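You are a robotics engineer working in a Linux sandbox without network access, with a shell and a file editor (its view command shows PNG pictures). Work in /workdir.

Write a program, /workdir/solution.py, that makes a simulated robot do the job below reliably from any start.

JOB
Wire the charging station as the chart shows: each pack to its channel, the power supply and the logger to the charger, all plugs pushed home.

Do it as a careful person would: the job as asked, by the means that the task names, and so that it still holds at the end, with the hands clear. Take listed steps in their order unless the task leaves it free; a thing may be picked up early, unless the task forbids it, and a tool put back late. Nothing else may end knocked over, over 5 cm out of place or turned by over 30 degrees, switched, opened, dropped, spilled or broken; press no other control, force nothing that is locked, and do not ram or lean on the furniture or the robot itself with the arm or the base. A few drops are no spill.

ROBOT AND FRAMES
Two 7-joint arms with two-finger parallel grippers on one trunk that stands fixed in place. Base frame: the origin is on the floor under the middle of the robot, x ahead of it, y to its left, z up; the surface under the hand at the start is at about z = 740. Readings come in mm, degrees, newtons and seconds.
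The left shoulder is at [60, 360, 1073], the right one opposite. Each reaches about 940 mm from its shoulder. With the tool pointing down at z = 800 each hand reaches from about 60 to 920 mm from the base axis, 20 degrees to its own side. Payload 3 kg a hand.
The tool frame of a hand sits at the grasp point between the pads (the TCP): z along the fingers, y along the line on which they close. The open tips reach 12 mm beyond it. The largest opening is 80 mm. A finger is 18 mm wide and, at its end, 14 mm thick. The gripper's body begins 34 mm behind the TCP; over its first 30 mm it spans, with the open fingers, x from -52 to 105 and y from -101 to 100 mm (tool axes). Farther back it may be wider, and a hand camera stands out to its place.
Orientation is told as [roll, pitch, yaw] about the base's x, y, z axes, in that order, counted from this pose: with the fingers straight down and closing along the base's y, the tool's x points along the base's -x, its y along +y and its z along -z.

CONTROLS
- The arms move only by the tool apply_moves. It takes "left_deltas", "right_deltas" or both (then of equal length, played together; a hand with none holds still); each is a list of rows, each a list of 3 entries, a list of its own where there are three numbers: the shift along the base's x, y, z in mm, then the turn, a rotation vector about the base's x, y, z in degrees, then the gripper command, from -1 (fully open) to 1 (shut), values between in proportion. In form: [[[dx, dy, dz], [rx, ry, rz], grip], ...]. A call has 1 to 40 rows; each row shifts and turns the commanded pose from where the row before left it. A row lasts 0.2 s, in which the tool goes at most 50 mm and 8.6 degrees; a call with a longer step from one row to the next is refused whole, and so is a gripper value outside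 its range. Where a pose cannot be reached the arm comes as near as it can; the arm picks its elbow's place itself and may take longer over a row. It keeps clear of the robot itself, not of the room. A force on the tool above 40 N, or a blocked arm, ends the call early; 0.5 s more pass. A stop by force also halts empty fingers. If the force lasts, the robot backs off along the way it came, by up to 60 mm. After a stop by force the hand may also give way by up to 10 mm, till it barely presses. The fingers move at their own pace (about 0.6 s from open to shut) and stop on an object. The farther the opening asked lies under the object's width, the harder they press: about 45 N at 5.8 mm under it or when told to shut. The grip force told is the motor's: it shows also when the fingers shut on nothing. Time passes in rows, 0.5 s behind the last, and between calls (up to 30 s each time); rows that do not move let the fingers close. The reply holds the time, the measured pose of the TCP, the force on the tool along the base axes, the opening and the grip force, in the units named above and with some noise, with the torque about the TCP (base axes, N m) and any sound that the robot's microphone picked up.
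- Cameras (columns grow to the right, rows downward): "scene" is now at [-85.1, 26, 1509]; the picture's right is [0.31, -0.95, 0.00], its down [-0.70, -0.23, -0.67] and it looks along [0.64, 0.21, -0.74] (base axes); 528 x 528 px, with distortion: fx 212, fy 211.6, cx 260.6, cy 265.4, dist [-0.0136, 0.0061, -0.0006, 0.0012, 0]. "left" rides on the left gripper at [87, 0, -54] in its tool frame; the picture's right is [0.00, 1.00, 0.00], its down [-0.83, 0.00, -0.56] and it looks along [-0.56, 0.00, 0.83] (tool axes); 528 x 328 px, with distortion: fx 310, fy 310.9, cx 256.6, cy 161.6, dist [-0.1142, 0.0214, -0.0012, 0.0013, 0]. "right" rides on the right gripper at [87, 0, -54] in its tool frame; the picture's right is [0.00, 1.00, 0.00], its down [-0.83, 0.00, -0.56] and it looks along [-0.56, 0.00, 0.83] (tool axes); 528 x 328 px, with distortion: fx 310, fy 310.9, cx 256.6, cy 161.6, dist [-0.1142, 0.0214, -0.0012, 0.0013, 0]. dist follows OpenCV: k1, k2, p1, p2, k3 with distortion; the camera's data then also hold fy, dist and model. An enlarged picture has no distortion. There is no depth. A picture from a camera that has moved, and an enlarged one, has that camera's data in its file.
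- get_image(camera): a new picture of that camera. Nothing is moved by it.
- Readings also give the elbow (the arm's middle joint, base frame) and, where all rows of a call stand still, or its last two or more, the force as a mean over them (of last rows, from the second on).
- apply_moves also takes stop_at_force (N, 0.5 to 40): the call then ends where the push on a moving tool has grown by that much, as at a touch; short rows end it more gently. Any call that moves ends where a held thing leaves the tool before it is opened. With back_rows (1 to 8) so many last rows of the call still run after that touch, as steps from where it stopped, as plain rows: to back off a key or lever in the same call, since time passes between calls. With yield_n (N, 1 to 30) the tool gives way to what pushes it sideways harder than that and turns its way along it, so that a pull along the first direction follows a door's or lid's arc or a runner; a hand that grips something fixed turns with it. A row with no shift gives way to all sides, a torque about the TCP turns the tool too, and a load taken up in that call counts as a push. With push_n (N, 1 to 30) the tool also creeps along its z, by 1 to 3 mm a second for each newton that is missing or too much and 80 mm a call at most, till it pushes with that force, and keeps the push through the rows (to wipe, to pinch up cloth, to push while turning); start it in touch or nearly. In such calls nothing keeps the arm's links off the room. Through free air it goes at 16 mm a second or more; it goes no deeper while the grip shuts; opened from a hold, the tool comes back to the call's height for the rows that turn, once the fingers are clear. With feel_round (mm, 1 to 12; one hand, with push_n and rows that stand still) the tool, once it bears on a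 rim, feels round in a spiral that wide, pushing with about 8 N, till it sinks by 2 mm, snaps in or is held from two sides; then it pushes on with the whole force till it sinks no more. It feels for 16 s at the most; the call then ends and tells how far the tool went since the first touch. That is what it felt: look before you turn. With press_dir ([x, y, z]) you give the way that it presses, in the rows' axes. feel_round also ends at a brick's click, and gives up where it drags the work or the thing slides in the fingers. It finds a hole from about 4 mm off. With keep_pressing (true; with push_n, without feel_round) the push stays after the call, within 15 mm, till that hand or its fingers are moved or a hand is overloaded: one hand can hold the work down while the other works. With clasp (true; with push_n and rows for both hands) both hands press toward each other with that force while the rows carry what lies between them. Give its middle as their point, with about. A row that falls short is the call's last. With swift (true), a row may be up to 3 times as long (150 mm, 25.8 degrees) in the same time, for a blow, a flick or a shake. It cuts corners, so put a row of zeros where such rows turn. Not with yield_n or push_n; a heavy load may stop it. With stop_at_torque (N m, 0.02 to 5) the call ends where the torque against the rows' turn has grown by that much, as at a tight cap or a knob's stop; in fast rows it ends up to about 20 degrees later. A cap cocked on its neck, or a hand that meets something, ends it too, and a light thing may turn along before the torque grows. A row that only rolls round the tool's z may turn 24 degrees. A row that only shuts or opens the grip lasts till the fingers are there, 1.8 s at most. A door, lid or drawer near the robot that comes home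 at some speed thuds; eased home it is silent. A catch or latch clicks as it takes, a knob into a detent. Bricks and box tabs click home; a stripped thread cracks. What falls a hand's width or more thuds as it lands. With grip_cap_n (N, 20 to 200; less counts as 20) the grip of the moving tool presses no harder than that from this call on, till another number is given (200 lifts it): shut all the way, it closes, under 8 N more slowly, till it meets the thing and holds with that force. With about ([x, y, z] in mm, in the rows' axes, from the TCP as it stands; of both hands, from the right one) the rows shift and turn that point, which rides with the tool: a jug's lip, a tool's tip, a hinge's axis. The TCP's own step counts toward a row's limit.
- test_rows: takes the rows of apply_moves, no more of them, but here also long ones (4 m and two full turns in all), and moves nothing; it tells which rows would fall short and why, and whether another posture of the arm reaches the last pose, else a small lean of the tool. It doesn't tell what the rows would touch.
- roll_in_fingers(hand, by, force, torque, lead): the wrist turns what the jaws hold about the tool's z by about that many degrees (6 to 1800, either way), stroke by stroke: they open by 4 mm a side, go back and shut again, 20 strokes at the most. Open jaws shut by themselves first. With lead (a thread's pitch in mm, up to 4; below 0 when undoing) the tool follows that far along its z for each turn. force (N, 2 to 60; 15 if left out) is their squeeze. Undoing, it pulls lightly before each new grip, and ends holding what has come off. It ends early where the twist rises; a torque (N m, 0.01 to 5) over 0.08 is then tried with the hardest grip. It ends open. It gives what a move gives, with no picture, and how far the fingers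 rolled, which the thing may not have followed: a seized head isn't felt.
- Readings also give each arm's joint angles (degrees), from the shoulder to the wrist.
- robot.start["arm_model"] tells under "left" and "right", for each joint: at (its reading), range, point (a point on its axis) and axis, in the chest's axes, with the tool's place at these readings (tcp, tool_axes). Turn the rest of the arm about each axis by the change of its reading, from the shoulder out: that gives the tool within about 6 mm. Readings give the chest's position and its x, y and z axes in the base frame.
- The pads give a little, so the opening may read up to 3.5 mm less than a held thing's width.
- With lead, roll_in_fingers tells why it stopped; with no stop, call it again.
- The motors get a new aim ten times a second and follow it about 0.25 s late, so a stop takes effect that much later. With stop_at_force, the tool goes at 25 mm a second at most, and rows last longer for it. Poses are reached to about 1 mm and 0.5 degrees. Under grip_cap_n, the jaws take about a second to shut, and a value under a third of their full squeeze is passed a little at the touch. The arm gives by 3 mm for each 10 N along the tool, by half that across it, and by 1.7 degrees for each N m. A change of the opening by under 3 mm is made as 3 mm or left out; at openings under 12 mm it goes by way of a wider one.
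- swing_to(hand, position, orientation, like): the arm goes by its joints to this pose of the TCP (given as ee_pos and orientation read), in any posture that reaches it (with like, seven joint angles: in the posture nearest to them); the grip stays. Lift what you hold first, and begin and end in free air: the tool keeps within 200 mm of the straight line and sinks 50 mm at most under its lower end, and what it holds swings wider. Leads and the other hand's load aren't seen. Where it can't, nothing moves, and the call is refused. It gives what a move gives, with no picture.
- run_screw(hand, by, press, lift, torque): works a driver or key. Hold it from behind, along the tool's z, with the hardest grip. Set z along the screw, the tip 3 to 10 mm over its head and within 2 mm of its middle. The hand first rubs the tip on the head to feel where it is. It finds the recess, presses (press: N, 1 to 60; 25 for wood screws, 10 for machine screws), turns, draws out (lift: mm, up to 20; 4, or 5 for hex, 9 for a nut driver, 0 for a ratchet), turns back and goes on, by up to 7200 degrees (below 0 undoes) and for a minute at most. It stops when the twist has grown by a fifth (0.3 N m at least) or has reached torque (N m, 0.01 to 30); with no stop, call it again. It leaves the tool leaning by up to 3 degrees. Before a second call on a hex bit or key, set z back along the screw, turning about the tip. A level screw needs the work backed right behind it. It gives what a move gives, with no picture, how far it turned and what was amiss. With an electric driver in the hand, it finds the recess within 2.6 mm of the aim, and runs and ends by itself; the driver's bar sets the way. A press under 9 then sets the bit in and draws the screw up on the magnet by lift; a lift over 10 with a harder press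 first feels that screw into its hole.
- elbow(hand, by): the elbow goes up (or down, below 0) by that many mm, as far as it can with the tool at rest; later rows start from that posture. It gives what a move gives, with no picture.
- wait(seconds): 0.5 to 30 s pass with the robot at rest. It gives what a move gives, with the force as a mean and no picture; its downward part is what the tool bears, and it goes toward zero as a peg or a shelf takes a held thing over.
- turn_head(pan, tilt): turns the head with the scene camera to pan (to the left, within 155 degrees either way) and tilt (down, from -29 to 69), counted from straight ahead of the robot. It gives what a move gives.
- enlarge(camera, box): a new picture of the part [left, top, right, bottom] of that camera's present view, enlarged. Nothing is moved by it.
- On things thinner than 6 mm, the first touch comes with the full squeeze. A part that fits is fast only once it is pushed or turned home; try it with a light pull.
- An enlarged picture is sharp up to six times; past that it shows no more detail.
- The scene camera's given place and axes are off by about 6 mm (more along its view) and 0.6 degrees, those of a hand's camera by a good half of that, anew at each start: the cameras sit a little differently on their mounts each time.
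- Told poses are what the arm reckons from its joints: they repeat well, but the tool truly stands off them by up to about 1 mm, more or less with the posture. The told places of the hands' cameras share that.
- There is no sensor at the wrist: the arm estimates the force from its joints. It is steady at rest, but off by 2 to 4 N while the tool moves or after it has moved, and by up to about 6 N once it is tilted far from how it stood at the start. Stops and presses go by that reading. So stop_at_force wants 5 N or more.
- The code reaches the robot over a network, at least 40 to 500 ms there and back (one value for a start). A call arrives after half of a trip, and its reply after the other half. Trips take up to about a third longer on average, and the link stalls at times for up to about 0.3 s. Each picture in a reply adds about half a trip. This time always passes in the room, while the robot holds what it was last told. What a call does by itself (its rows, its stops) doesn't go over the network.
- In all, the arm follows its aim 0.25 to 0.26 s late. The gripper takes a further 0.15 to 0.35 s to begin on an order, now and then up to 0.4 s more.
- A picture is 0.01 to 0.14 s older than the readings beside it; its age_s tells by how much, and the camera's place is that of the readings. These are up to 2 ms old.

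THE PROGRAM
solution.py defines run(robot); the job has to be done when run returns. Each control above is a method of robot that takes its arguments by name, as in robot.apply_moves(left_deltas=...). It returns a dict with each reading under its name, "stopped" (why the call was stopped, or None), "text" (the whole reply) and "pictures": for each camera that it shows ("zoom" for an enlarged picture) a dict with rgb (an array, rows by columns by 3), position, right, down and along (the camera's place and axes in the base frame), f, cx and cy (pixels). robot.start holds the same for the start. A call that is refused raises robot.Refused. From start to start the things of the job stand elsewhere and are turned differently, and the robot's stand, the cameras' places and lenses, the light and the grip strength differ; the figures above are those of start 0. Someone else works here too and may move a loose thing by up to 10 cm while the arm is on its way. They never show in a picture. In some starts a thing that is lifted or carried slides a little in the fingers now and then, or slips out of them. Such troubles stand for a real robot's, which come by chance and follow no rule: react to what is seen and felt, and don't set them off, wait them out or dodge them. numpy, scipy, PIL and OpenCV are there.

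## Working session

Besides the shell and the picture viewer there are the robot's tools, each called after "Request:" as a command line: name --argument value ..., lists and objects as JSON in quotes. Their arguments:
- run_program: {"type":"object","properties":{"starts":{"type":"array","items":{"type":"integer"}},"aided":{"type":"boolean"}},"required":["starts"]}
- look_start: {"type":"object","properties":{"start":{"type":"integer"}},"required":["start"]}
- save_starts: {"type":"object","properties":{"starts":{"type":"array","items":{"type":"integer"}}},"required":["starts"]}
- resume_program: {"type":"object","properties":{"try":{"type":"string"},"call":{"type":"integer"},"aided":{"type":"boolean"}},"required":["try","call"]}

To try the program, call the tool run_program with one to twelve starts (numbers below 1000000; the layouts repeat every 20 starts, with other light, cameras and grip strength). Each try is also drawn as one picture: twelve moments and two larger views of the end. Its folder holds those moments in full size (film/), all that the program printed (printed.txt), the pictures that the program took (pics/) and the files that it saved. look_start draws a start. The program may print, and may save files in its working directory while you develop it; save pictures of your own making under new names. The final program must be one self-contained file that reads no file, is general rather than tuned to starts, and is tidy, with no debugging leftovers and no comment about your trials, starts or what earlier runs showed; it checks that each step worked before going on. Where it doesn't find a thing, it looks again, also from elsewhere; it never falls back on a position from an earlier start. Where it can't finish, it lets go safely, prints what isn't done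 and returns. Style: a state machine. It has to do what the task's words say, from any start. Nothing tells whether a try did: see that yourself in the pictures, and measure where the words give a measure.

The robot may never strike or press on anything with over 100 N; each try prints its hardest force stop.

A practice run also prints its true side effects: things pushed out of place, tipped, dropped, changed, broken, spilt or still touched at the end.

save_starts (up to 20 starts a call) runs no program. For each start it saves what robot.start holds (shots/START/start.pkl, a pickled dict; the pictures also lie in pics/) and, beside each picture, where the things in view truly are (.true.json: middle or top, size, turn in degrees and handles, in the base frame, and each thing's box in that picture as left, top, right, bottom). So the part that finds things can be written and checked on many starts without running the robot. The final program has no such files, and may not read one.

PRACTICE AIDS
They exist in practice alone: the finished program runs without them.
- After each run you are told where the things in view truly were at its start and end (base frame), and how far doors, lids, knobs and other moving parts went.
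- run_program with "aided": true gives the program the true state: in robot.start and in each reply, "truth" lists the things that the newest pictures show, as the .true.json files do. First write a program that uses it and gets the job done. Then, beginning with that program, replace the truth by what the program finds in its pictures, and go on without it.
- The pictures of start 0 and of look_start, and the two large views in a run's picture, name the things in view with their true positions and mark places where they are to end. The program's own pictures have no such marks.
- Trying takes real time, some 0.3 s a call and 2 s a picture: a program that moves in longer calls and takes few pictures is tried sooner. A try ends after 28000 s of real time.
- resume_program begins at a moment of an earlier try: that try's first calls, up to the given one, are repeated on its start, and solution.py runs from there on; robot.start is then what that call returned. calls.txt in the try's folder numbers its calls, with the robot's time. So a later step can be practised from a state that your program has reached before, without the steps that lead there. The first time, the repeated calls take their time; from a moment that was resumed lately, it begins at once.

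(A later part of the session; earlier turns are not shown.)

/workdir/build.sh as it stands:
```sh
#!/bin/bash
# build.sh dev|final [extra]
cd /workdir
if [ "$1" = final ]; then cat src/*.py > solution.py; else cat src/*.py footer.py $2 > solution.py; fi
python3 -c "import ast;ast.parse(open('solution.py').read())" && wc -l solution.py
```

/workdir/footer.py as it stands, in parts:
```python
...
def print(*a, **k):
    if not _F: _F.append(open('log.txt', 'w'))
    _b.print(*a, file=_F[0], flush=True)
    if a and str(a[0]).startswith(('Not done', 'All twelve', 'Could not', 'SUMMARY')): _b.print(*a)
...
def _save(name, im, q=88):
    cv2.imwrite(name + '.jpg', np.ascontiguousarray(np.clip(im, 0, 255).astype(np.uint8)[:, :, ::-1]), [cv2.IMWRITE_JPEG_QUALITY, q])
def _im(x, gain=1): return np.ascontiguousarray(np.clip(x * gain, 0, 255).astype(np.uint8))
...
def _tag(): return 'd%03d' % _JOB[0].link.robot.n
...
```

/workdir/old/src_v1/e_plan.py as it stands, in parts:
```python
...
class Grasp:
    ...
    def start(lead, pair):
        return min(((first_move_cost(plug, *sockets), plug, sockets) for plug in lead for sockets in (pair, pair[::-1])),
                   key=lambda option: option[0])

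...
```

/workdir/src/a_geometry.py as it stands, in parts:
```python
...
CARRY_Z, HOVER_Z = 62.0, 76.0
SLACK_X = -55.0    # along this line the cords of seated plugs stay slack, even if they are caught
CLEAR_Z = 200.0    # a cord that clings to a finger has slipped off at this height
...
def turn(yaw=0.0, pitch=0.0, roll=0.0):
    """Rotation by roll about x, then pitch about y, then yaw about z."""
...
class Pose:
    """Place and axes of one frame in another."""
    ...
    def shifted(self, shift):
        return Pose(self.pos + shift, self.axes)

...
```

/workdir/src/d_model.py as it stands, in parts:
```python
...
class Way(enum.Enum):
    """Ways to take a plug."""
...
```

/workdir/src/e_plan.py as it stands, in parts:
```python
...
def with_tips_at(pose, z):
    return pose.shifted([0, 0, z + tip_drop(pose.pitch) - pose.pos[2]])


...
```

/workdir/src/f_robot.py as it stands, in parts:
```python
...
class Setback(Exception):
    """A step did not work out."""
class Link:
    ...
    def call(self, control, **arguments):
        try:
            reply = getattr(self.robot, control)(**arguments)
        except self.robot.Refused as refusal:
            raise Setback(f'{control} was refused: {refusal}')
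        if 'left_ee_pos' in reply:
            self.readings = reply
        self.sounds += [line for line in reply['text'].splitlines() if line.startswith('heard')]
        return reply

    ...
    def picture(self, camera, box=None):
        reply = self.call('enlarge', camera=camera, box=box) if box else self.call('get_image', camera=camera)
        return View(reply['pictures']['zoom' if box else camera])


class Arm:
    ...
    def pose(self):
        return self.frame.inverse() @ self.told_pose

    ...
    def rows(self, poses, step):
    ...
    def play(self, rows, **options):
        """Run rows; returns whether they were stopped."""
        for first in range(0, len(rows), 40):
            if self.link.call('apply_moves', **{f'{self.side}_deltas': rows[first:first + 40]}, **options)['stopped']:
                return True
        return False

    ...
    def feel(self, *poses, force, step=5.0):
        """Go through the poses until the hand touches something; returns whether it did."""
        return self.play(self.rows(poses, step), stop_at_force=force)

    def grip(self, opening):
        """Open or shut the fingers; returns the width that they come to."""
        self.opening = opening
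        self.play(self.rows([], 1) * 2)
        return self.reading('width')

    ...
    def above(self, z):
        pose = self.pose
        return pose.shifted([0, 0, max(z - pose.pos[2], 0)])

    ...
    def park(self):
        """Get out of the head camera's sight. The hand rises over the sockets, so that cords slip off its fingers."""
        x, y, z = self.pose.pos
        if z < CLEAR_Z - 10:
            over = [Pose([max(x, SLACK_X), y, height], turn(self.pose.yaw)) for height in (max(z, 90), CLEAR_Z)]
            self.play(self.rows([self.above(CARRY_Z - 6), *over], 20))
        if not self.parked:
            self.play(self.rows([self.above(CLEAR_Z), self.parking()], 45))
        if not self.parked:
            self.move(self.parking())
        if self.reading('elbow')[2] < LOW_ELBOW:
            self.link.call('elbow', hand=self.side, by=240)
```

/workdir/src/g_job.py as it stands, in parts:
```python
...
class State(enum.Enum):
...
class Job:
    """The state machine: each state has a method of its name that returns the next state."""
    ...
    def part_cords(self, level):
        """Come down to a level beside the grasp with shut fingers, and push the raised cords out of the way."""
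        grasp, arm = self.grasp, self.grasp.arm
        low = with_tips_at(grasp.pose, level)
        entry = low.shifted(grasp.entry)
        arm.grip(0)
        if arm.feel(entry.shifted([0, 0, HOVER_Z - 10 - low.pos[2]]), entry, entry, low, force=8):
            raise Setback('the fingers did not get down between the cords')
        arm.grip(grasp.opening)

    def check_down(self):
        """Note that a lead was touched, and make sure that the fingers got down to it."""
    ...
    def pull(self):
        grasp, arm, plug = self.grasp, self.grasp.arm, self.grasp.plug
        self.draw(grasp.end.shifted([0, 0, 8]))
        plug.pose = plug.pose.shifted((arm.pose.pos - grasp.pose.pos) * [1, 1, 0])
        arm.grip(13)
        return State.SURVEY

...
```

View /workdir/tmp/m.png

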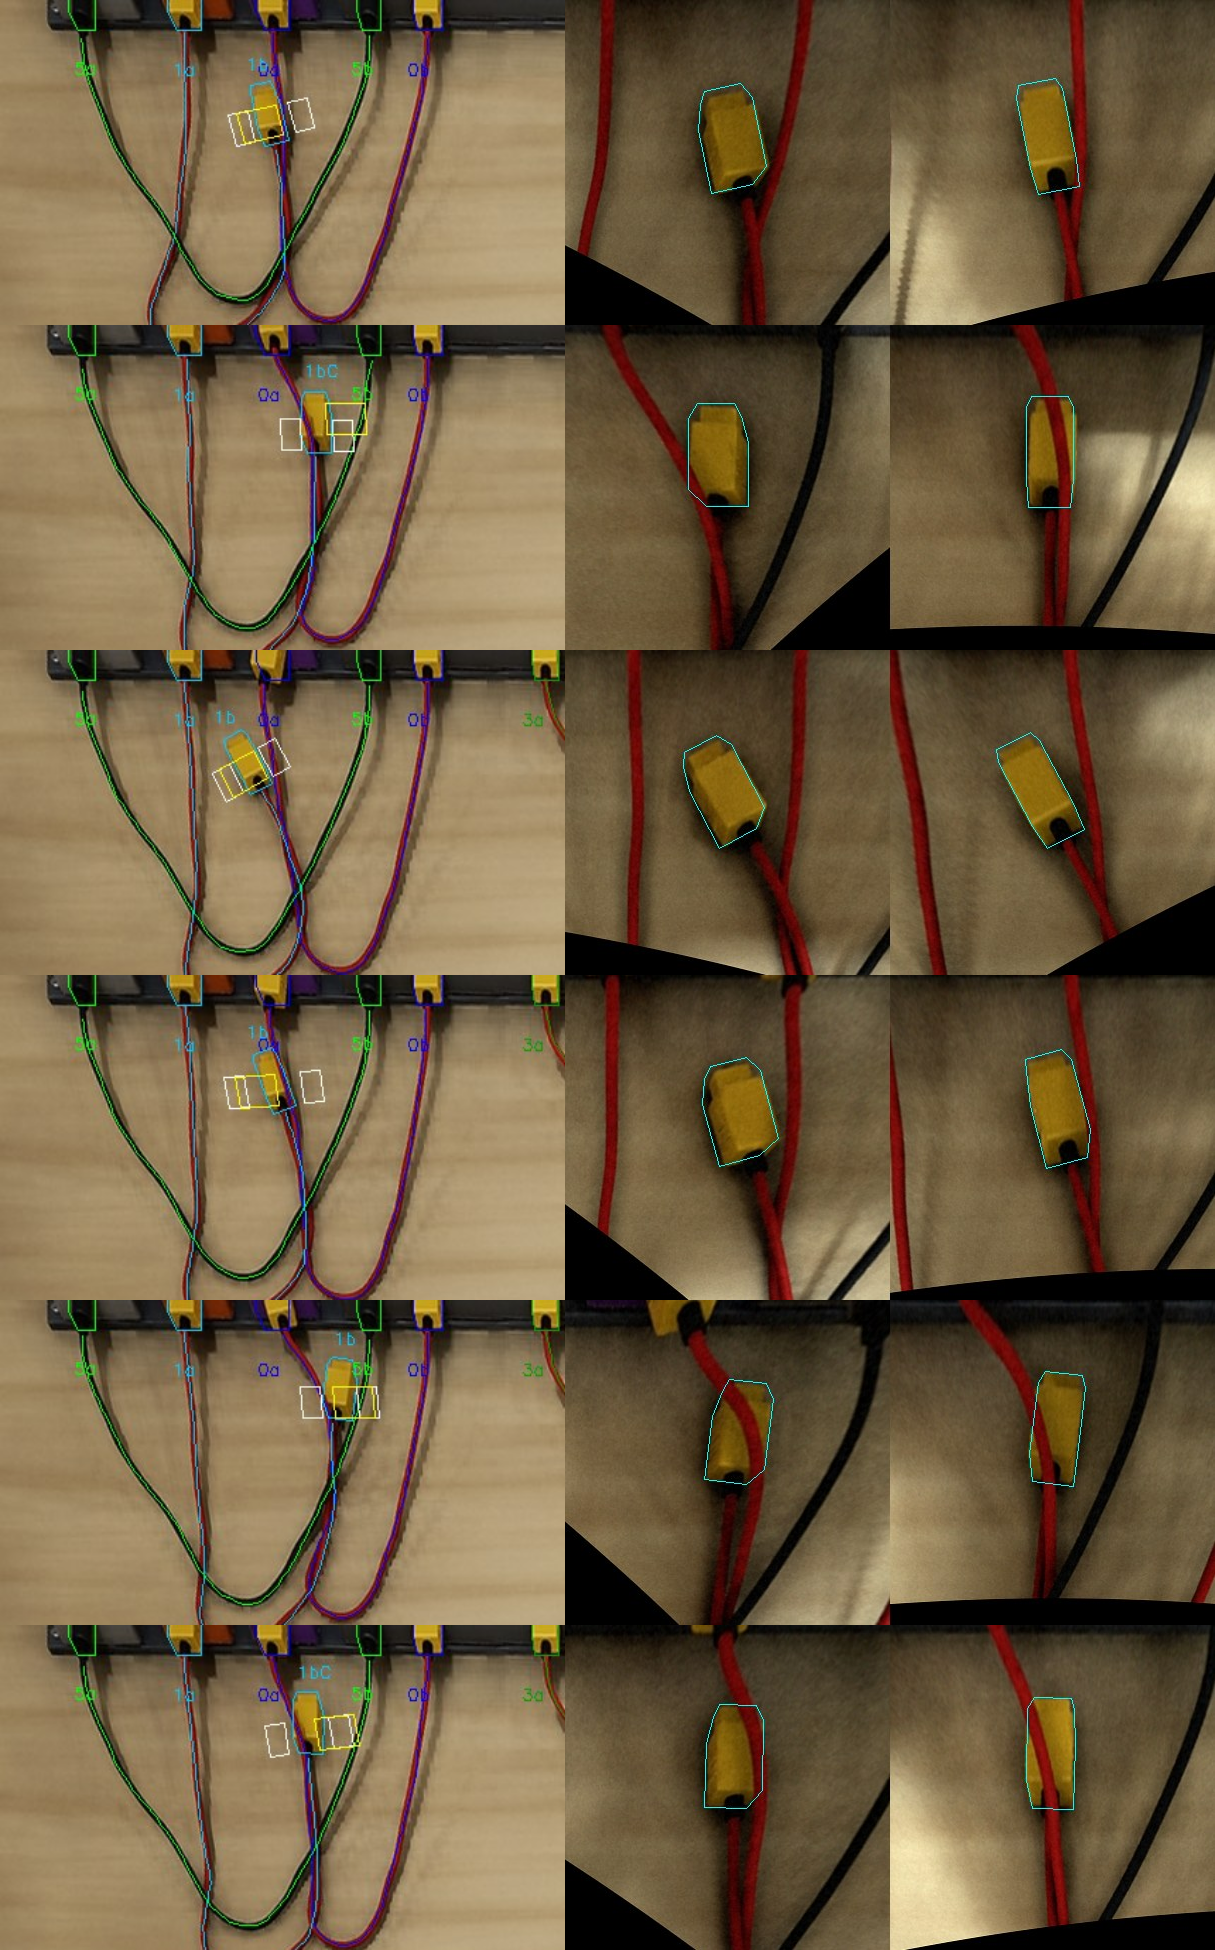

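```bash
cd /workdir; python3 - <<'E'
s=open('src/f_robot.py').read()
old=s[s.index("        x, y, z = self.pose.pos\n        if z < CLEAR_Z - 10:"):s.index("        if not self.parked:\n            self.play(self.rows([self.above(CLEAR_Z)")]
new='''        x, y, z = self.pose.pos
        if z < CARRY_Z - 10:
            self.play(self.rows([self.above(CARRY_Z - 6)], 20))
        if z < CLEAR_Z - 10:
            self.opening = max(self.opening, 50)
            self.play(self.rows([Pose([max(x, SLACK_X), y, height], turn(self.pose.yaw)) for height in (max(z, 90), CLEAR_Z)], 20))
'''
s=s.replace(old,new).replace("The hand rises over the sockets, so that cords slip off its fingers.","The hand opens and rises over the sockets, so that cords slip off it.")
open('src/f_robot.py','w').write(s)
s=open('src/g_job.py').read()
s=s.replace("        arm.grip(13)\n","        arm.grip(32)\n")
open('src/g_job.py','w').write(s)
E
cat > x_sweep.py <<'E'


_K = [0]
def _part(self, level):
    grasp, arm = self.grasp, self.grasp.arm
    extra = 0
    if grasp.way is not Way.PULL:
        extra = (0, 3.5, 1.8)[(_K[0] + int(self.link.robot.start['left_ee_pos'][0])) % 3]; _K[0] += 1
    low = with_tips_at(grasp.pose, level + extra)
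    entry = low.shifted(grasp.entry)
    arm.grip(0); ims = []
    def pic(): ims.append(self.link.picture(arm.side, [150, 190, 370, 328]).rgb)
    if arm.feel(entry.shifted([0, 0, HOVER_Z - 10 - low.pos[2]]), entry, entry, force=8): raise Setback('the fingers did not get down between the cords')
    pic(); arm.feel(low, force=8); pic()
    arm.grip(grasp.opening); pic()
    print('    SWEEP extra', extra)
    im = _im(np.hstack(ims).astype(float), 1.5); cv2.putText(im, f'{_tag()} +{extra} entry {grasp.entry[:2]}', (5, 20), 0, 0.7, (255, 255, 0), 1); _save(_tag() + '_sweep', im)
Job.part_cords = _part
_take = Job.take
def _take2(self):
    grasp, arm = self.grasp, self.grasp.arm
    if grasp.entry is not None and grasp.way is Way.PLUG_IN and getattr(grasp.plug, 'n', 0) < 3:
        grasp.plug.n = getattr(grasp.plug, 'n', 0) + 1; grasp.plug.tries.pop()
        self.part_cords(grasp.plug.sweep_z)
        arm.feel(*(grasp.pose.shifted([0, 0, z]) for z in (4, 3, 2, 1, 0)), force=8)
        self.check_down()
        raise Setback('EXPERIMENT got down')
    return _take(self)
Job.take = _take2
_choose = Job.choose
Job.choose = lambda self: State.FINISH if self.link.robot.n > 430 else _choose(self)
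E
./build.sh dev x_sweep.py
```

```text
2123 solution.py
```

Request:
run_program --starts '[87,27,47,67]' --aided true

```text
start 87: the program ran to its end; ended at 793 s after 437 calls; force stops 1, the hardest at 40 N; side effects: none; picture: runs/024_start87/film.png
truly, at the start (base frame, mm): black power lead middle [503.0, 149.0, 743.0]; black power plug middle [624.0, 175.0, 746.0], turned -89.0 degrees; black power plug middle [625.0, 127.0, 746.0], turned -89.0 degrees; red charging lead middle [498.0, 364.0, 743.0]; yellow charging plug middle [615.0, 404.0, 746.0], turned -85.0 degrees; yellow charging plug middle [620.0, 355.0, 746.0], turned -84.0 degrees; red charging lead middle [561.0, 325.0, 744.0]; yellow charging plug middle [677.0, 285.0, 746.0], turned -121.0 degrees; yellow charging plug middle [652.0, 243.0, 746.0], turned -121.0 degrees; red charging lead middle [452.0, -19.0, 743.0]; yellow charging plug middle [575.0, -15.0, 746.0], turned -100.0 degrees; yellow charging plug middle [567.0, -63.0, 746.0], turned -100.0 degrees; red charging lead middle [516.0, -147.0, 743.0]; yellow charging plug middle [631.0, -102.0, 746.0], turned -80.0 degrees; yellow charging plug middle [639.0, -149.0, 746.0], turned -80.0 degrees; white data lead middle [567.0, 9.0, 743.0]
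truly, at the end (base frame, mm): black power lead middle [580.0, 321.0, 758.0]; red charging lead middle [561.0, 318.0, 750.0]; yellow charging plug middle [691.0, 350.0, 772.0], turned -90.0 degrees; yellow charging plug middle [661.0, 238.0, 746.0], turned -115.0 degrees; red charging lead middle [586.0, 244.0, 763.0]; yellow charging plug middle [689.0, 288.0, 773.0], turned -80.0 degrees; yellow charging plug middle [691.0, 185.0, 773.0], turned -91.0 degrees; red charging lead middle [577.0, 23.0, 756.0]; yellow charging plug middle [691.0, 65.0, 772.0], turned -90.0 degrees; yellow charging plug middle [691.0, -40.0, 772.0], turned -90.0 degrees; red charging lead middle [596.0, -21.0, 752.0]; yellow charging plug middle [691.0, 105.0, 772.0], turned -90.0 degrees; yellow charging plug middle [685.0, -174.0, 746.0], turned -142.0 degrees; white data lead middle [597.0, -36.0, 759.0]; white data plug middle [691.0, 25.0, 772.0], turned -90.0 degrees; white data plug middle [691.0, -170.0, 772.0], turned -91.0 degrees
Not done: the right plug is not home in channel 2, the outer right pack

start 27: the program ran to its end; ended at 886 s after 441 calls; force stops 1, the hardest at 40 N; side effects: none; picture: runs/024_start27/film.png
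truly, at the start (base frame, mm): black power lead middle [503.0, 149.0, 743.0]; black power plug middle [624.0, 175.0, 746.0], turned -89.0 degrees; black power plug middle [625.0, 127.0, 746.0], turned -89.0 degrees; red charging lead middle [498.0, 364.0, 743.0]; yellow charging plug middle [615.0, 404.0, 746.0], turned -85.0 degrees; yellow charging plug middle [620.0, 355.0, 746.0], turned -84.0 degrees; red charging lead middle [561.0, 325.0, 744.0]; yellow charging plug middle [677.0, 285.0, 746.0], turned -121.0 degrees; yellow charging plug middle [652.0, 243.0, 746.0], turned -121.0 degrees; red charging lead middle [452.0, -19.0, 743.0]; yellow charging plug middle [575.0, -15.0, 746.0], turned -100.0 degrees; yellow charging plug middle [567.0, -63.0, 746.0], turned -100.0 degrees; red charging lead middle [516.0, -147.0, 743.0]; yellow charging plug middle [631.0, -102.0, 746.0], turned -80.0 degrees; yellow charging plug middle [639.0, -149.0, 746.0], turned -80.0 degrees; white data lead middle [567.0, 9.0, 743.0]
truly, at the end (base frame, mm): black power lead middle [580.0, 322.0, 760.0]; black power plug middle [692.0, 225.0, 772.0], turned -90.0 degrees; red charging lead middle [558.0, 349.0, 751.0]; yellow charging plug middle [691.0, 350.0, 772.0], turned -90.0 degrees; yellow charging plug middle [657.0, 360.0, 747.0], turned -69.0 degrees; red charging lead middle [583.0, 274.0, 760.0]; yellow charging plug middle [688.0, 294.0, 773.0], turned -106.0 degrees; yellow charging plug middle [691.0, 185.0, 772.0], turned -91.0 degrees; red charging lead middle [574.0, 17.0, 757.0]; yellow charging plug middle [691.0, 65.0, 772.0], turned -90.0 degrees; yellow charging plug middle [691.0, -40.0, 772.0], turned -90.0 degrees; red charging lead middle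 [582.0, 3.0, 757.0]; yellow charging plug middle [691.0, 105.0, 772.0], turned -90.0 degrees; yellow charging plug middle [691.0, -100.0, 772.0], turned -90.0 degrees; white data lead middle [585.0, -63.0, 760.0]; white data plug middle [691.0, 25.0, 772.0], turned -90.0 degrees
Not done: the right plug is not home in channel 2

start 47: the program ran to its end; ended at 880 s after 446 calls; force stops 0; side effects: none; picture: runs/024_start47/film.png
truly, at the start (base frame, mm): black power lead middle [503.0, 149.0, 743.0]; black power plug middle [623.0, 175.0, 746.0], turned -89.0 degrees; black power plug middle [624.0, 127.0, 746.0], turned -89.0 degrees; red charging lead middle [498.0, 364.0, 743.0]; yellow charging plug middle [615.0, 405.0, 746.0], turned -85.0 degrees; yellow charging plug middle [619.0, 355.0, 746.0], turned -84.0 degrees; red charging lead middle [560.0, 325.0, 744.0]; yellow charging plug middle [677.0, 285.0, 746.0], turned -121.0 degrees; yellow charging plug middle [652.0, 244.0, 746.0], turned -121.0 degrees; red charging lead middle [452.0, -19.0, 743.0]; yellow charging plug middle [575.0, -15.0, 746.0], turned -100.0 degrees; yellow charging plug middle [567.0, -62.0, 746.0], turned -100.0 degrees; red charging lead middle [516.0, -147.0, 743.0]; yellow charging plug middle [631.0, -102.0, 746.0], turned -80.0 degrees; yellow charging plug middle [639.0, -149.0, 746.0], turned -80.0 degrees; white data lead middle [567.0, 9.0, 743.0]
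truly, at the end (base frame, mm): black power lead middle [582.0, 329.0, 760.0]; black power plug middle [691.0, 421.0, 772.0], turned -91.0 degrees; black power plug middle [692.0, 225.0, 772.0], turned -90.0 degrees; red charging lead middle [547.0, 330.0, 750.0]; yellow charging plug middle [691.0, 350.0, 772.0], turned -90.0 degrees; yellow charging plug middle [633.0, 305.0, 746.0], turned -76.0 degrees; red charging lead middle [575.0, 250.0, 755.0]; yellow charging plug middle [691.0, 290.0, 772.0], turned -90.0 degrees; yellow charging plug middle [691.0, 185.0, 772.0], turned -90.0 degrees; red charging lead middle [573.0, 18.0, 758.0]; yellow charging plug middle [691.0, 65.0, 772.0], turned -90.0 degrees; yellow charging plug middle [691.0, -40.0, 773.0], turned -90.0 degrees; red charging lead middle [582.0, 3.0, 758.0]; yellow charging plug middle [691.0, 105.0, 772.0], turned -90.0 degrees; yellow charging plug middle [691.0, -99.0, 772.0], turned -90.0 degrees; white data lead middle [585.0, -62.0, 759.0]
Not done: the right plug is not home in channel 2

start 67: the program ran to its end; ended at 226 s after 170 calls; force stops 0; side effects: none; picture: runs/024_start67/film.png
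truly, at the start (base frame, mm): black power lead middle [503.0, 149.0, 743.0]; black power plug middle [624.0, 175.0, 746.0], turned -89.0 degrees; black power plug middle [625.0, 127.0, 746.0], turned -89.0 degrees; red charging lead middle [498.0, 364.0, 743.0]; yellow charging plug middle [615.0, 404.0, 746.0], turned -85.0 degrees; yellow charging plug middle [620.0, 355.0, 746.0], turned -84.0 degrees; red charging lead middle [561.0, 325.0, 744.0]; yellow charging plug middle [677.0, 285.0, 746.0], turned -121.0 degrees; yellow charging plug middle [652.0, 243.0, 746.0], turned -121.0 degrees; red charging lead middle [452.0, -19.0, 743.0]; yellow charging plug middle [575.0, -15.0, 746.0], turned -100.0 degrees; yellow charging plug middle [567.0, -63.0, 746.0], turned -100.0 degrees; red charging lead middle [516.0, -147.0, 743.0]; yellow charging plug middle [631.0, -102.0, 746.0], turned -80.0 degrees; yellow charging plug middle [639.0, -149.0, 746.0], turned -80.0 degrees; white data lead middle [567.0, 9.0, 743.0]
truly, at the end (base frame, mm): black power lead middle [503.0, 149.0, 743.0]; black power plug middle [624.0, 175.0, 746.0], turned -89.0 degrees; black power plug middle [625.0, 127.0, 746.0], turned -89.0 degrees; red charging lead middle [498.0, 364.0, 743.0]; yellow charging plug middle [615.0, 404.0, 746.0], turned -85.0 degrees; yellow charging plug middle [620.0, 355.0, 746.0], turned -84.0 degrees; red charging lead middle [561.0, 325.0, 744.0]; yellow charging plug middle [677.0, 285.0, 746.0], turned -121.0 degrees; yellow charging plug middle [652.0, 243.0, 746.0], turned -121.0 degrees; red charging lead middle [452.0, -19.0, 743.0]; yellow charging plug middle [575.0, -15.0, 746.0], turned -100.0 degrees; yellow charging plug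 middle [567.0, -63.0, 746.0], turned -100.0 degrees; red charging lead middle [516.0, -147.0, 743.0]; yellow charging plug middle [631.0, -102.0, 746.0], turned -80.0 degrees; yellow charging plug middle [639.0, -149.0, 746.0], turned -80.0 degrees; white data lead middle [567.0, 9.0, 743.0]
Not done: the right plug is not home in the power supply, the outer left pack, the inner left pack, DC IN, channel 1, channel 2, channel 3, channel 4, LOG, the inner right pack, the outer right pack, the logger
```

```bash
cd /workdir && ls runs | tail -20 && cat runs/024_start67/log.txt | cut -c1-220 | head -80
```

```text
020_start76
020_start77
020_start78
020_start79
020_start80
020_start81
020_start82
020_start83
020_start86
020_start87
021_start80
022_start81
023_start70
023_start75
023_start86
023_start87
024_start27
024_start47
024_start67
024_start87
FIND_STATION @c0
   c1 t2.4 l n8 [ 460.   570.3 1029.7] y0 p-0.0 w 80.0 F [1.3, -1.6, -3.0] J -8 -14 -19 140 -6 54 -24   
   c2 t5.6 r n11 [ 439.7 -420.4 1029.4] y-0 p-0.1 w 80.0 F [0.7, -0.5, 0.2] J 15 -28 -24 151 -13 56 2   
    fit_station from [713. 122. 740.] to [697.2 114.5 740.4] -0.56 mount [-0.   1.1  1.3] [-6.4  3.4 -2.5] pads 0 sightings [0, 1, 2, 3, 4, 5, 4, 5, 6, 7, 8, 9, 10, 11]
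READ_CHART @c5
The chart gives channels 1 to 4 to: purple, orange, blue, green
CALIBRATE @c7
   c8 t12.2 l n8 [-200.5  229.7   75.3] y-0 p-0.1 w 63.9 F [1.1, -0.4, -0.8] J 6 13 -3 149 3 18 -1   
   c9 t13.6 l n2 [-200.5  229.8   75.3] y-0 p-0.1 w 63.9 F [1.0, -0.5, -1.1] J 6 13 -3 149 3 18 -1   
   c11 t16.2 l n2 [-200.   205.1   75.3] y0 p-0.0 w 19.8 F [0.5, 0.8, -1.1] J 8 14 -3 148 2 18 3   
   c12 t17.5 l n2 [-200.   205.1   75.3] y0 p-0.0 w 19.8 F [0.7, 0.8, -1.2] J 8 14 -3 148 2 18 3   
   c14 t19.6 l n2 [-199.8  179.7   75.3] y0 p-0.0 w 41.9 F [1.7, 0.3, -1.9] J 11 14 -2 148 1 18 7   
   c15 t20.9 l n2 [-199.8  180.    75.2] y0 p-0.0 w 41.9 F [1.7, 0.4, -1.9] J 11 14 -2 148 2 18 7   
    fit_station from [697.2 114.5 740.4] to [697.2 114.5 740. ] -0.56 mount [-2.5  1.4 -0.5] [-0.3  0.4  1.5] pads 6 sightings []
   c17 t23.5 l n4 [-70.6 195.   99.8] y0 p-14.7 w 79.7 F [0.5, -1.6, -2.9] J 9 23 -4 133 0 10 5   
   c19 t25.7 l n3 [-41.9 250.1  82.3] y-0 p-15.3 w 79.7 F [-0.3, 0.8, -3.5] J -1 28 0 127 2 10 -4   
   c21 t28.6 l n5 [-41.7  90.3  81.2] y-0 p-14.8 w 79.7 F [-0.4, 1.3, -1.8] J 21 30 -7 123 -1 13 16   
   c23 t31.3 l n5 [-41.9 -70.6  82.2] y-0 p-15.2 w 79.7 F [-1.2, 0.2, -2.6] J 38 37 -11 110 -2 20 32   
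   c25 t33.9 l n5 [ -42.2 -229.6   82.4] y0 p-15.0 w 79.7 F [1.3, -0.6, -3.7] J 48 50 -11 85 -3 34 43   
    fit_station from [698.7 124.3 740. ] to [699.9 124.8 739.7] -0.04 mount [-2.8  1.8 -0.5] [1.8 1.8 2. ] pads 6 sightings [0, 1, 2, 3, 4, 0, 1, 2, 2, 3, 4, 5, 6, 5, 6, 7, 8, 9, 8, 9, 10, 11]
   c27 t37.8 l n10 [ -45.6 -229.5  199.5] y-1 p-0.1 w 79.7 F [0.5, -1.3, -1.2] J 41 46 -4 70 3 65 36   
   c28 t42.4 l n18 [-240.1  445.9  289.7] y0 p-0.0 w 79.7 F [1.0, -1.6, -2.0] J 9 -16 -36 140 -12 54 -19   
   frames [(array([699.9, 124.8, 739.7]), np.float64(-0.04), array([-2.8,  1.8, -0.5])), (array([697.2, 114.5, 740.4]), np.float64(-0.56), None)]
CALIBRATE @c28
   c29 t45.4 r n10 [-200.2 -229.3   74.8] y0 p-0.0 w 63.9 F [2.1, -1.0, -1.5] J 37 20 -7 137 5 24 26   
   c30 t46.7 r n2 [-200.2 -229.6   74.9] y0 p-0.1 w 63.9 F [2.1, -0.8, -0.7] J 37 20 -7 137 5 23 26   
   c32 t48.8 r n2 [-200.  -204.6   74.7] y-0 p0.1 w 19.5 F [2.3, -1.0, -1.5] J 39 21 -6 134 5 25 29   
   c33 t50.1 r n2 [-199.8 -204.8   74.9] y-0 p-0.0 w 19.5 F [2.0, -0.6, -1.4] J 39 21 -6 134 5 25 29   
   c35 t52.7 r n2 [-200.2 -181.1   75.1] y-0 p-0.0 w 41.5 F [1.2, 0.7, -1.3] J 40 23 -6 132 5 26 32   
   c36 t54.0 r n2 [-200.2 -181.2   75. ] y-0 p-0.0 w 41.5 F [1.1, 0.7, -1.3] J 40 23 -6 132 5 26 32   
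    fit_station from [697.2 114.5 740.4] to [697.2 114.5 740. ] -0.56 mount [ 2.7 -1.6  4.7] [0.4 1.  0.5] pads 6 sightings []
   c38 t56.7 r n4 [ -69.8 -194.3   99.8] y0 p-14.6 w 79.7 F [-0.3, -1.0, 1.0] J 40 30 -13 119 -2 19 32   
   c40 t58.9 r n3 [ -42.2 -250.1   82.2] y-0 p-15.2 w 79.7 F [0.4, -1.2, -0.2] J 33 33 -11 118 -1 15 26   
   c42 t61.5 r n5 [-42.3 -89.8  81.2] y-0 p-15.0 w 79.7 F [0.3, 0.6, 0.6] J 46 44 -12 98 -2 27 40   
   c44 t64.4 r n5 [-41.5  69.3  82.5] y-0 p-15.0 w 79.7 F [1.5, -0.2, -0.6] J 51 63 -11 60 -2 47 49   
    fit_station from [696.5 122.  740. ] to [701.1 124.  739.7] 0.04 mount [ 2.7 -1.5  4.7] [ 0.8  0.7 -1. ] pads 6 sightings [7, 8, 9, 10, 11, 9, 10, 11, 5, 6, 7, 8, 9, 2, 3, 4, 5, 6]
   c46 t68.7 r n10 [-47.1  66.5 198.7] y-0 p-2.5 w 79.7 F [2.1, -0.9, -0.3] J 45 69 -5 28 3 81 43   
   c47 t70.5 r n17 [-50.   52.  202.3] y-1 p-2.2 w 79.7 F [1.5, 0.3, -0.2] J 43 80 -2 7 0 92 43   ['right hand out of reach, approached as far as the arm can: row 2 (row 2: joint 4 at its end (1 is at the shoulder); shor
   c48 t71.6 r n16 [-49.7  50.6 202.9] y-1 p-2.2 w 79.7 F [0.9, 0.8, -1.5] J 43 81 -2 6 0 92 43   ['right hand out of reach, approached as far as the arm can: row 1 (row 1: joint 4 at its end (1 is at the shoulder); shor
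   frames [(array([699.9, 124.8, 739.7]), np.float64(-0.04), array([-2.8,  1.8, -0.5])), (array([701.1, 124. , 739.7]), np.float64(0.04), array([ 2.7, -1.5,  4.7]))]
CALIBRATE: the right hand did not get there
RECOVER @c48
   c49 t73.1 r n17 [-49.6  49.3 204.1] y-1 p-1.7 w 79.7 F [0.2, 0.7, -0.5] J 42 80 -2 7 0 92 43   ['right hand out of reach, approached as far as the arm can: row 2 (row 2: joint 4 at its end (1 is at the shoulder); shor
   c50 t74.2 r n16 [-49.3  47.5 204.3] y-1 p-1.7 w 79.7 F [0.0, 0.4, -0.1] J 42 81 -2 6 0 92 43   ['right hand out of reach, approached as far as the arm can: row 1 (row 1: joint 4 at its end (1 is at the shoulder); shor
RECOVER: the right hand did not get there
RECOVER @c50
   c51 t75.6 r n17 [-49.4  46.  204.6] y-1 p-1.7 w 79.7 F [0.4, 0.1, 0.3] J 42 81 -2 5 0 93 43   ['right hand out of reach, approached as far as the arm can: row 2 (row 2: joint 4 at its end (1 is at the shoulder); short
   c52 t76.7 r n16 [-49.2  45.4 205.6] y-1 p-1.3 w 79.7 F [0.2, 1.5, -0.1] J 42 80 -2 7 0 93 43   ['right hand out of reach, approached as far as the arm can: row 1 (row 1: joint 4 at its end (1 is at the shoulder); shor
RECOVER: the right hand did not get there
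RECOVER @c52
   c53 t78.1 r n17 [-49.6  42.9 205.6] y-1 p-1.3 w 79.7 F [1.1, 0.0, 0.6] J 42 80 -2 6 0 93 43   ['right hand out of reach, approached as far as the arm can: row 2 (row 2: joint 4 at its end (1 is at the shoulder); short
   c54 t79.2 r n15 [-49.5  42.  206.5] y-1 p-1.3 w 79.7 F [1.6, 0.0, 0.2] J 42 81 -2 5 0 94 43   ['right hand out of reach, approached as far as the arm can: row 1 (row 1: joint 4 at its end (1 is at the shoulder); short
RECOVER: the right hand did not get there
RECOVER @c54
   c55 t80.5 r n16 [-49.5  42.1 206.7] y-1 p-1.3 w 79.7 F [1.6, -0.1, 0.2] J 42 81 -2 5 0 94 43   ['right hand out of reach, approached as far as the arm can: row 2 (row 2: joint 4 at its end (1 is at the shoulder); shor
   c56 t81.7 r n15 [-49.   41.2 206.5] y-1 p-0.8 w 79.7 F [2.7, 0.3, 0.9] J 42 80 -2 6 0 94 42   ['right hand out of reach, approached as far as the arm can: row 1 (row 1: joint 4 at its end (1 is at the shoulder); short
RECOVER: the right hand did not get there
RECOVER @c56
   c57 t83.1 r n16 [-48.8  40.2 206.5] y-1 p-0.8 w 79.7 F [2.8, 0.4, 0.2] J 42 80 -2 6 0 94 42   ['right hand out of reach, approached as far as the arm can: row 2 (row 2: joint 4 at its end (1 is at the shoulder); short
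   c58 t84.3 r n15 [-48.7  39.  207.5] y-1 p-0.8 w 79.7 F [2.3, 0.6, -0.3] J 42 80 -2 6 0 94 42   ['right hand out of reach, approached as far as the arm can: row 1 (row 1: joint 4 at its end (1 is at the shoulder); shor
RECOVER: the right hand did not get there
RECOVER @c58
   c59 t85.7 r n16 [-48.5  38.  207.3] y-1 p-0.8 w 79.7 F [2.7, 0.8, -0.1] J 42 81 -2 5 0 94 42   ['right hand out of reach, approached as far as the arm can: row 2 (row 2: joint 4 at its end (1 is at the shoulder); shor
   c60 t86.9 r n15 [-48.3  37.2 207.6] y-1 p-0.4 w 79.7 F [1.6, -0.3, -1.6] J 42 79 -2 7 0 94 42   ['right hand out of reach, approached as far as the arm can: row 1 (row 1: joint 4 at its end (1 is at the shoulder); sho
RECOVER: the right hand did not get there
RECOVER @c60
   c61 t88.2 r n16 [-48.3  37.2 207.6] y-1 p-0.4 w 79.7 F [1.7, -0.2, -1.5] J 42 79 -2 7 0 94 42   ['right hand out of reach, approached as far as the arm can: row 2 (row 2: joint 4 at its end (1 is at the shoulder); sho
   c62 t89.3 r n15 [-48.   36.3 208.4] y-1 p-0.4 w 79.7 F [1.0, -0.3, 0.0] J 42 80 -2 7 0 94 42   ['right hand out of reach, approached as far as the arm can: row 1 (row 1: joint 4 at its end (1 is at the shoulder); shor
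RECOVER: the right hand did not get there
RECOVER @c62
   c63 t90.7 r n16 [-47.8  35.5 208.6] y-1 p-0.4 w 79.7 F [1.4, 0.4, -0.4] J 42 80 -2 6 0 95 42   ['right hand out of reach, approached as far as the arm can: row 2 (row 2: joint 4 at its end (1 is at the shoulder); shor
   c64 t91.8 r n15 [-47.5  34.6 208.6] y-1 p-0.4 w 79.7 F [2.0, 0.1, 0.1] J 42 80 -2 6 0 95 42   ['right hand out of reach, approached as far as the arm can: row 1 (row 1: joint 4 at its end (1 is at the shoulder); short
RECOVER: the right hand did not get there
RECOVER @c64
   c65 t93.2 r n16 [-47.6  34.6 208.6] y-1 p-0.4 w 79.7 F [2.0, 0.2, 0.2] J 42 80 -2 6 0 95 42   ['right hand out of reach, approached as far as the arm can: row 2 (row 2: joint 4 at its end (1 is at the shoulder); short
   c66 t94.3 r n15 [-47.1  33.  209.2] y-1 p-0.4 w 79.7 F [1.5, -1.1, 0.4] J 42 80 -2 5 0 95 42   ['right hand out of reach, approached as far as the arm can: row 1 (row 1: joint 4 at its end (1 is at the shoulder); shor
RECOVER: the right hand did not get there
RECOVER @c66
   c67 t95.7 r n16 [-47.   31.9 209.2] y-1 p0.1 w 79.7 F [1.3, -1.0, 0.9] J 41 80 -2 6 0 95 42   ['right hand out of reach, approached as far as the arm can: row 2 (row 2: joint 4 at its end (1 is at the shoulder); short
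   c68 t96.8 r n15 [-47.   32.  209.4] y-1 p-0.0 w 79.7 F [1.2, -1.0, 0.9] J 41 80 -2 6 0 95 42   ['right hand out of reach, approached as far as the arm can: row 1 (row 1: joint 4 at its end (1 is at the shoulder); shor
```

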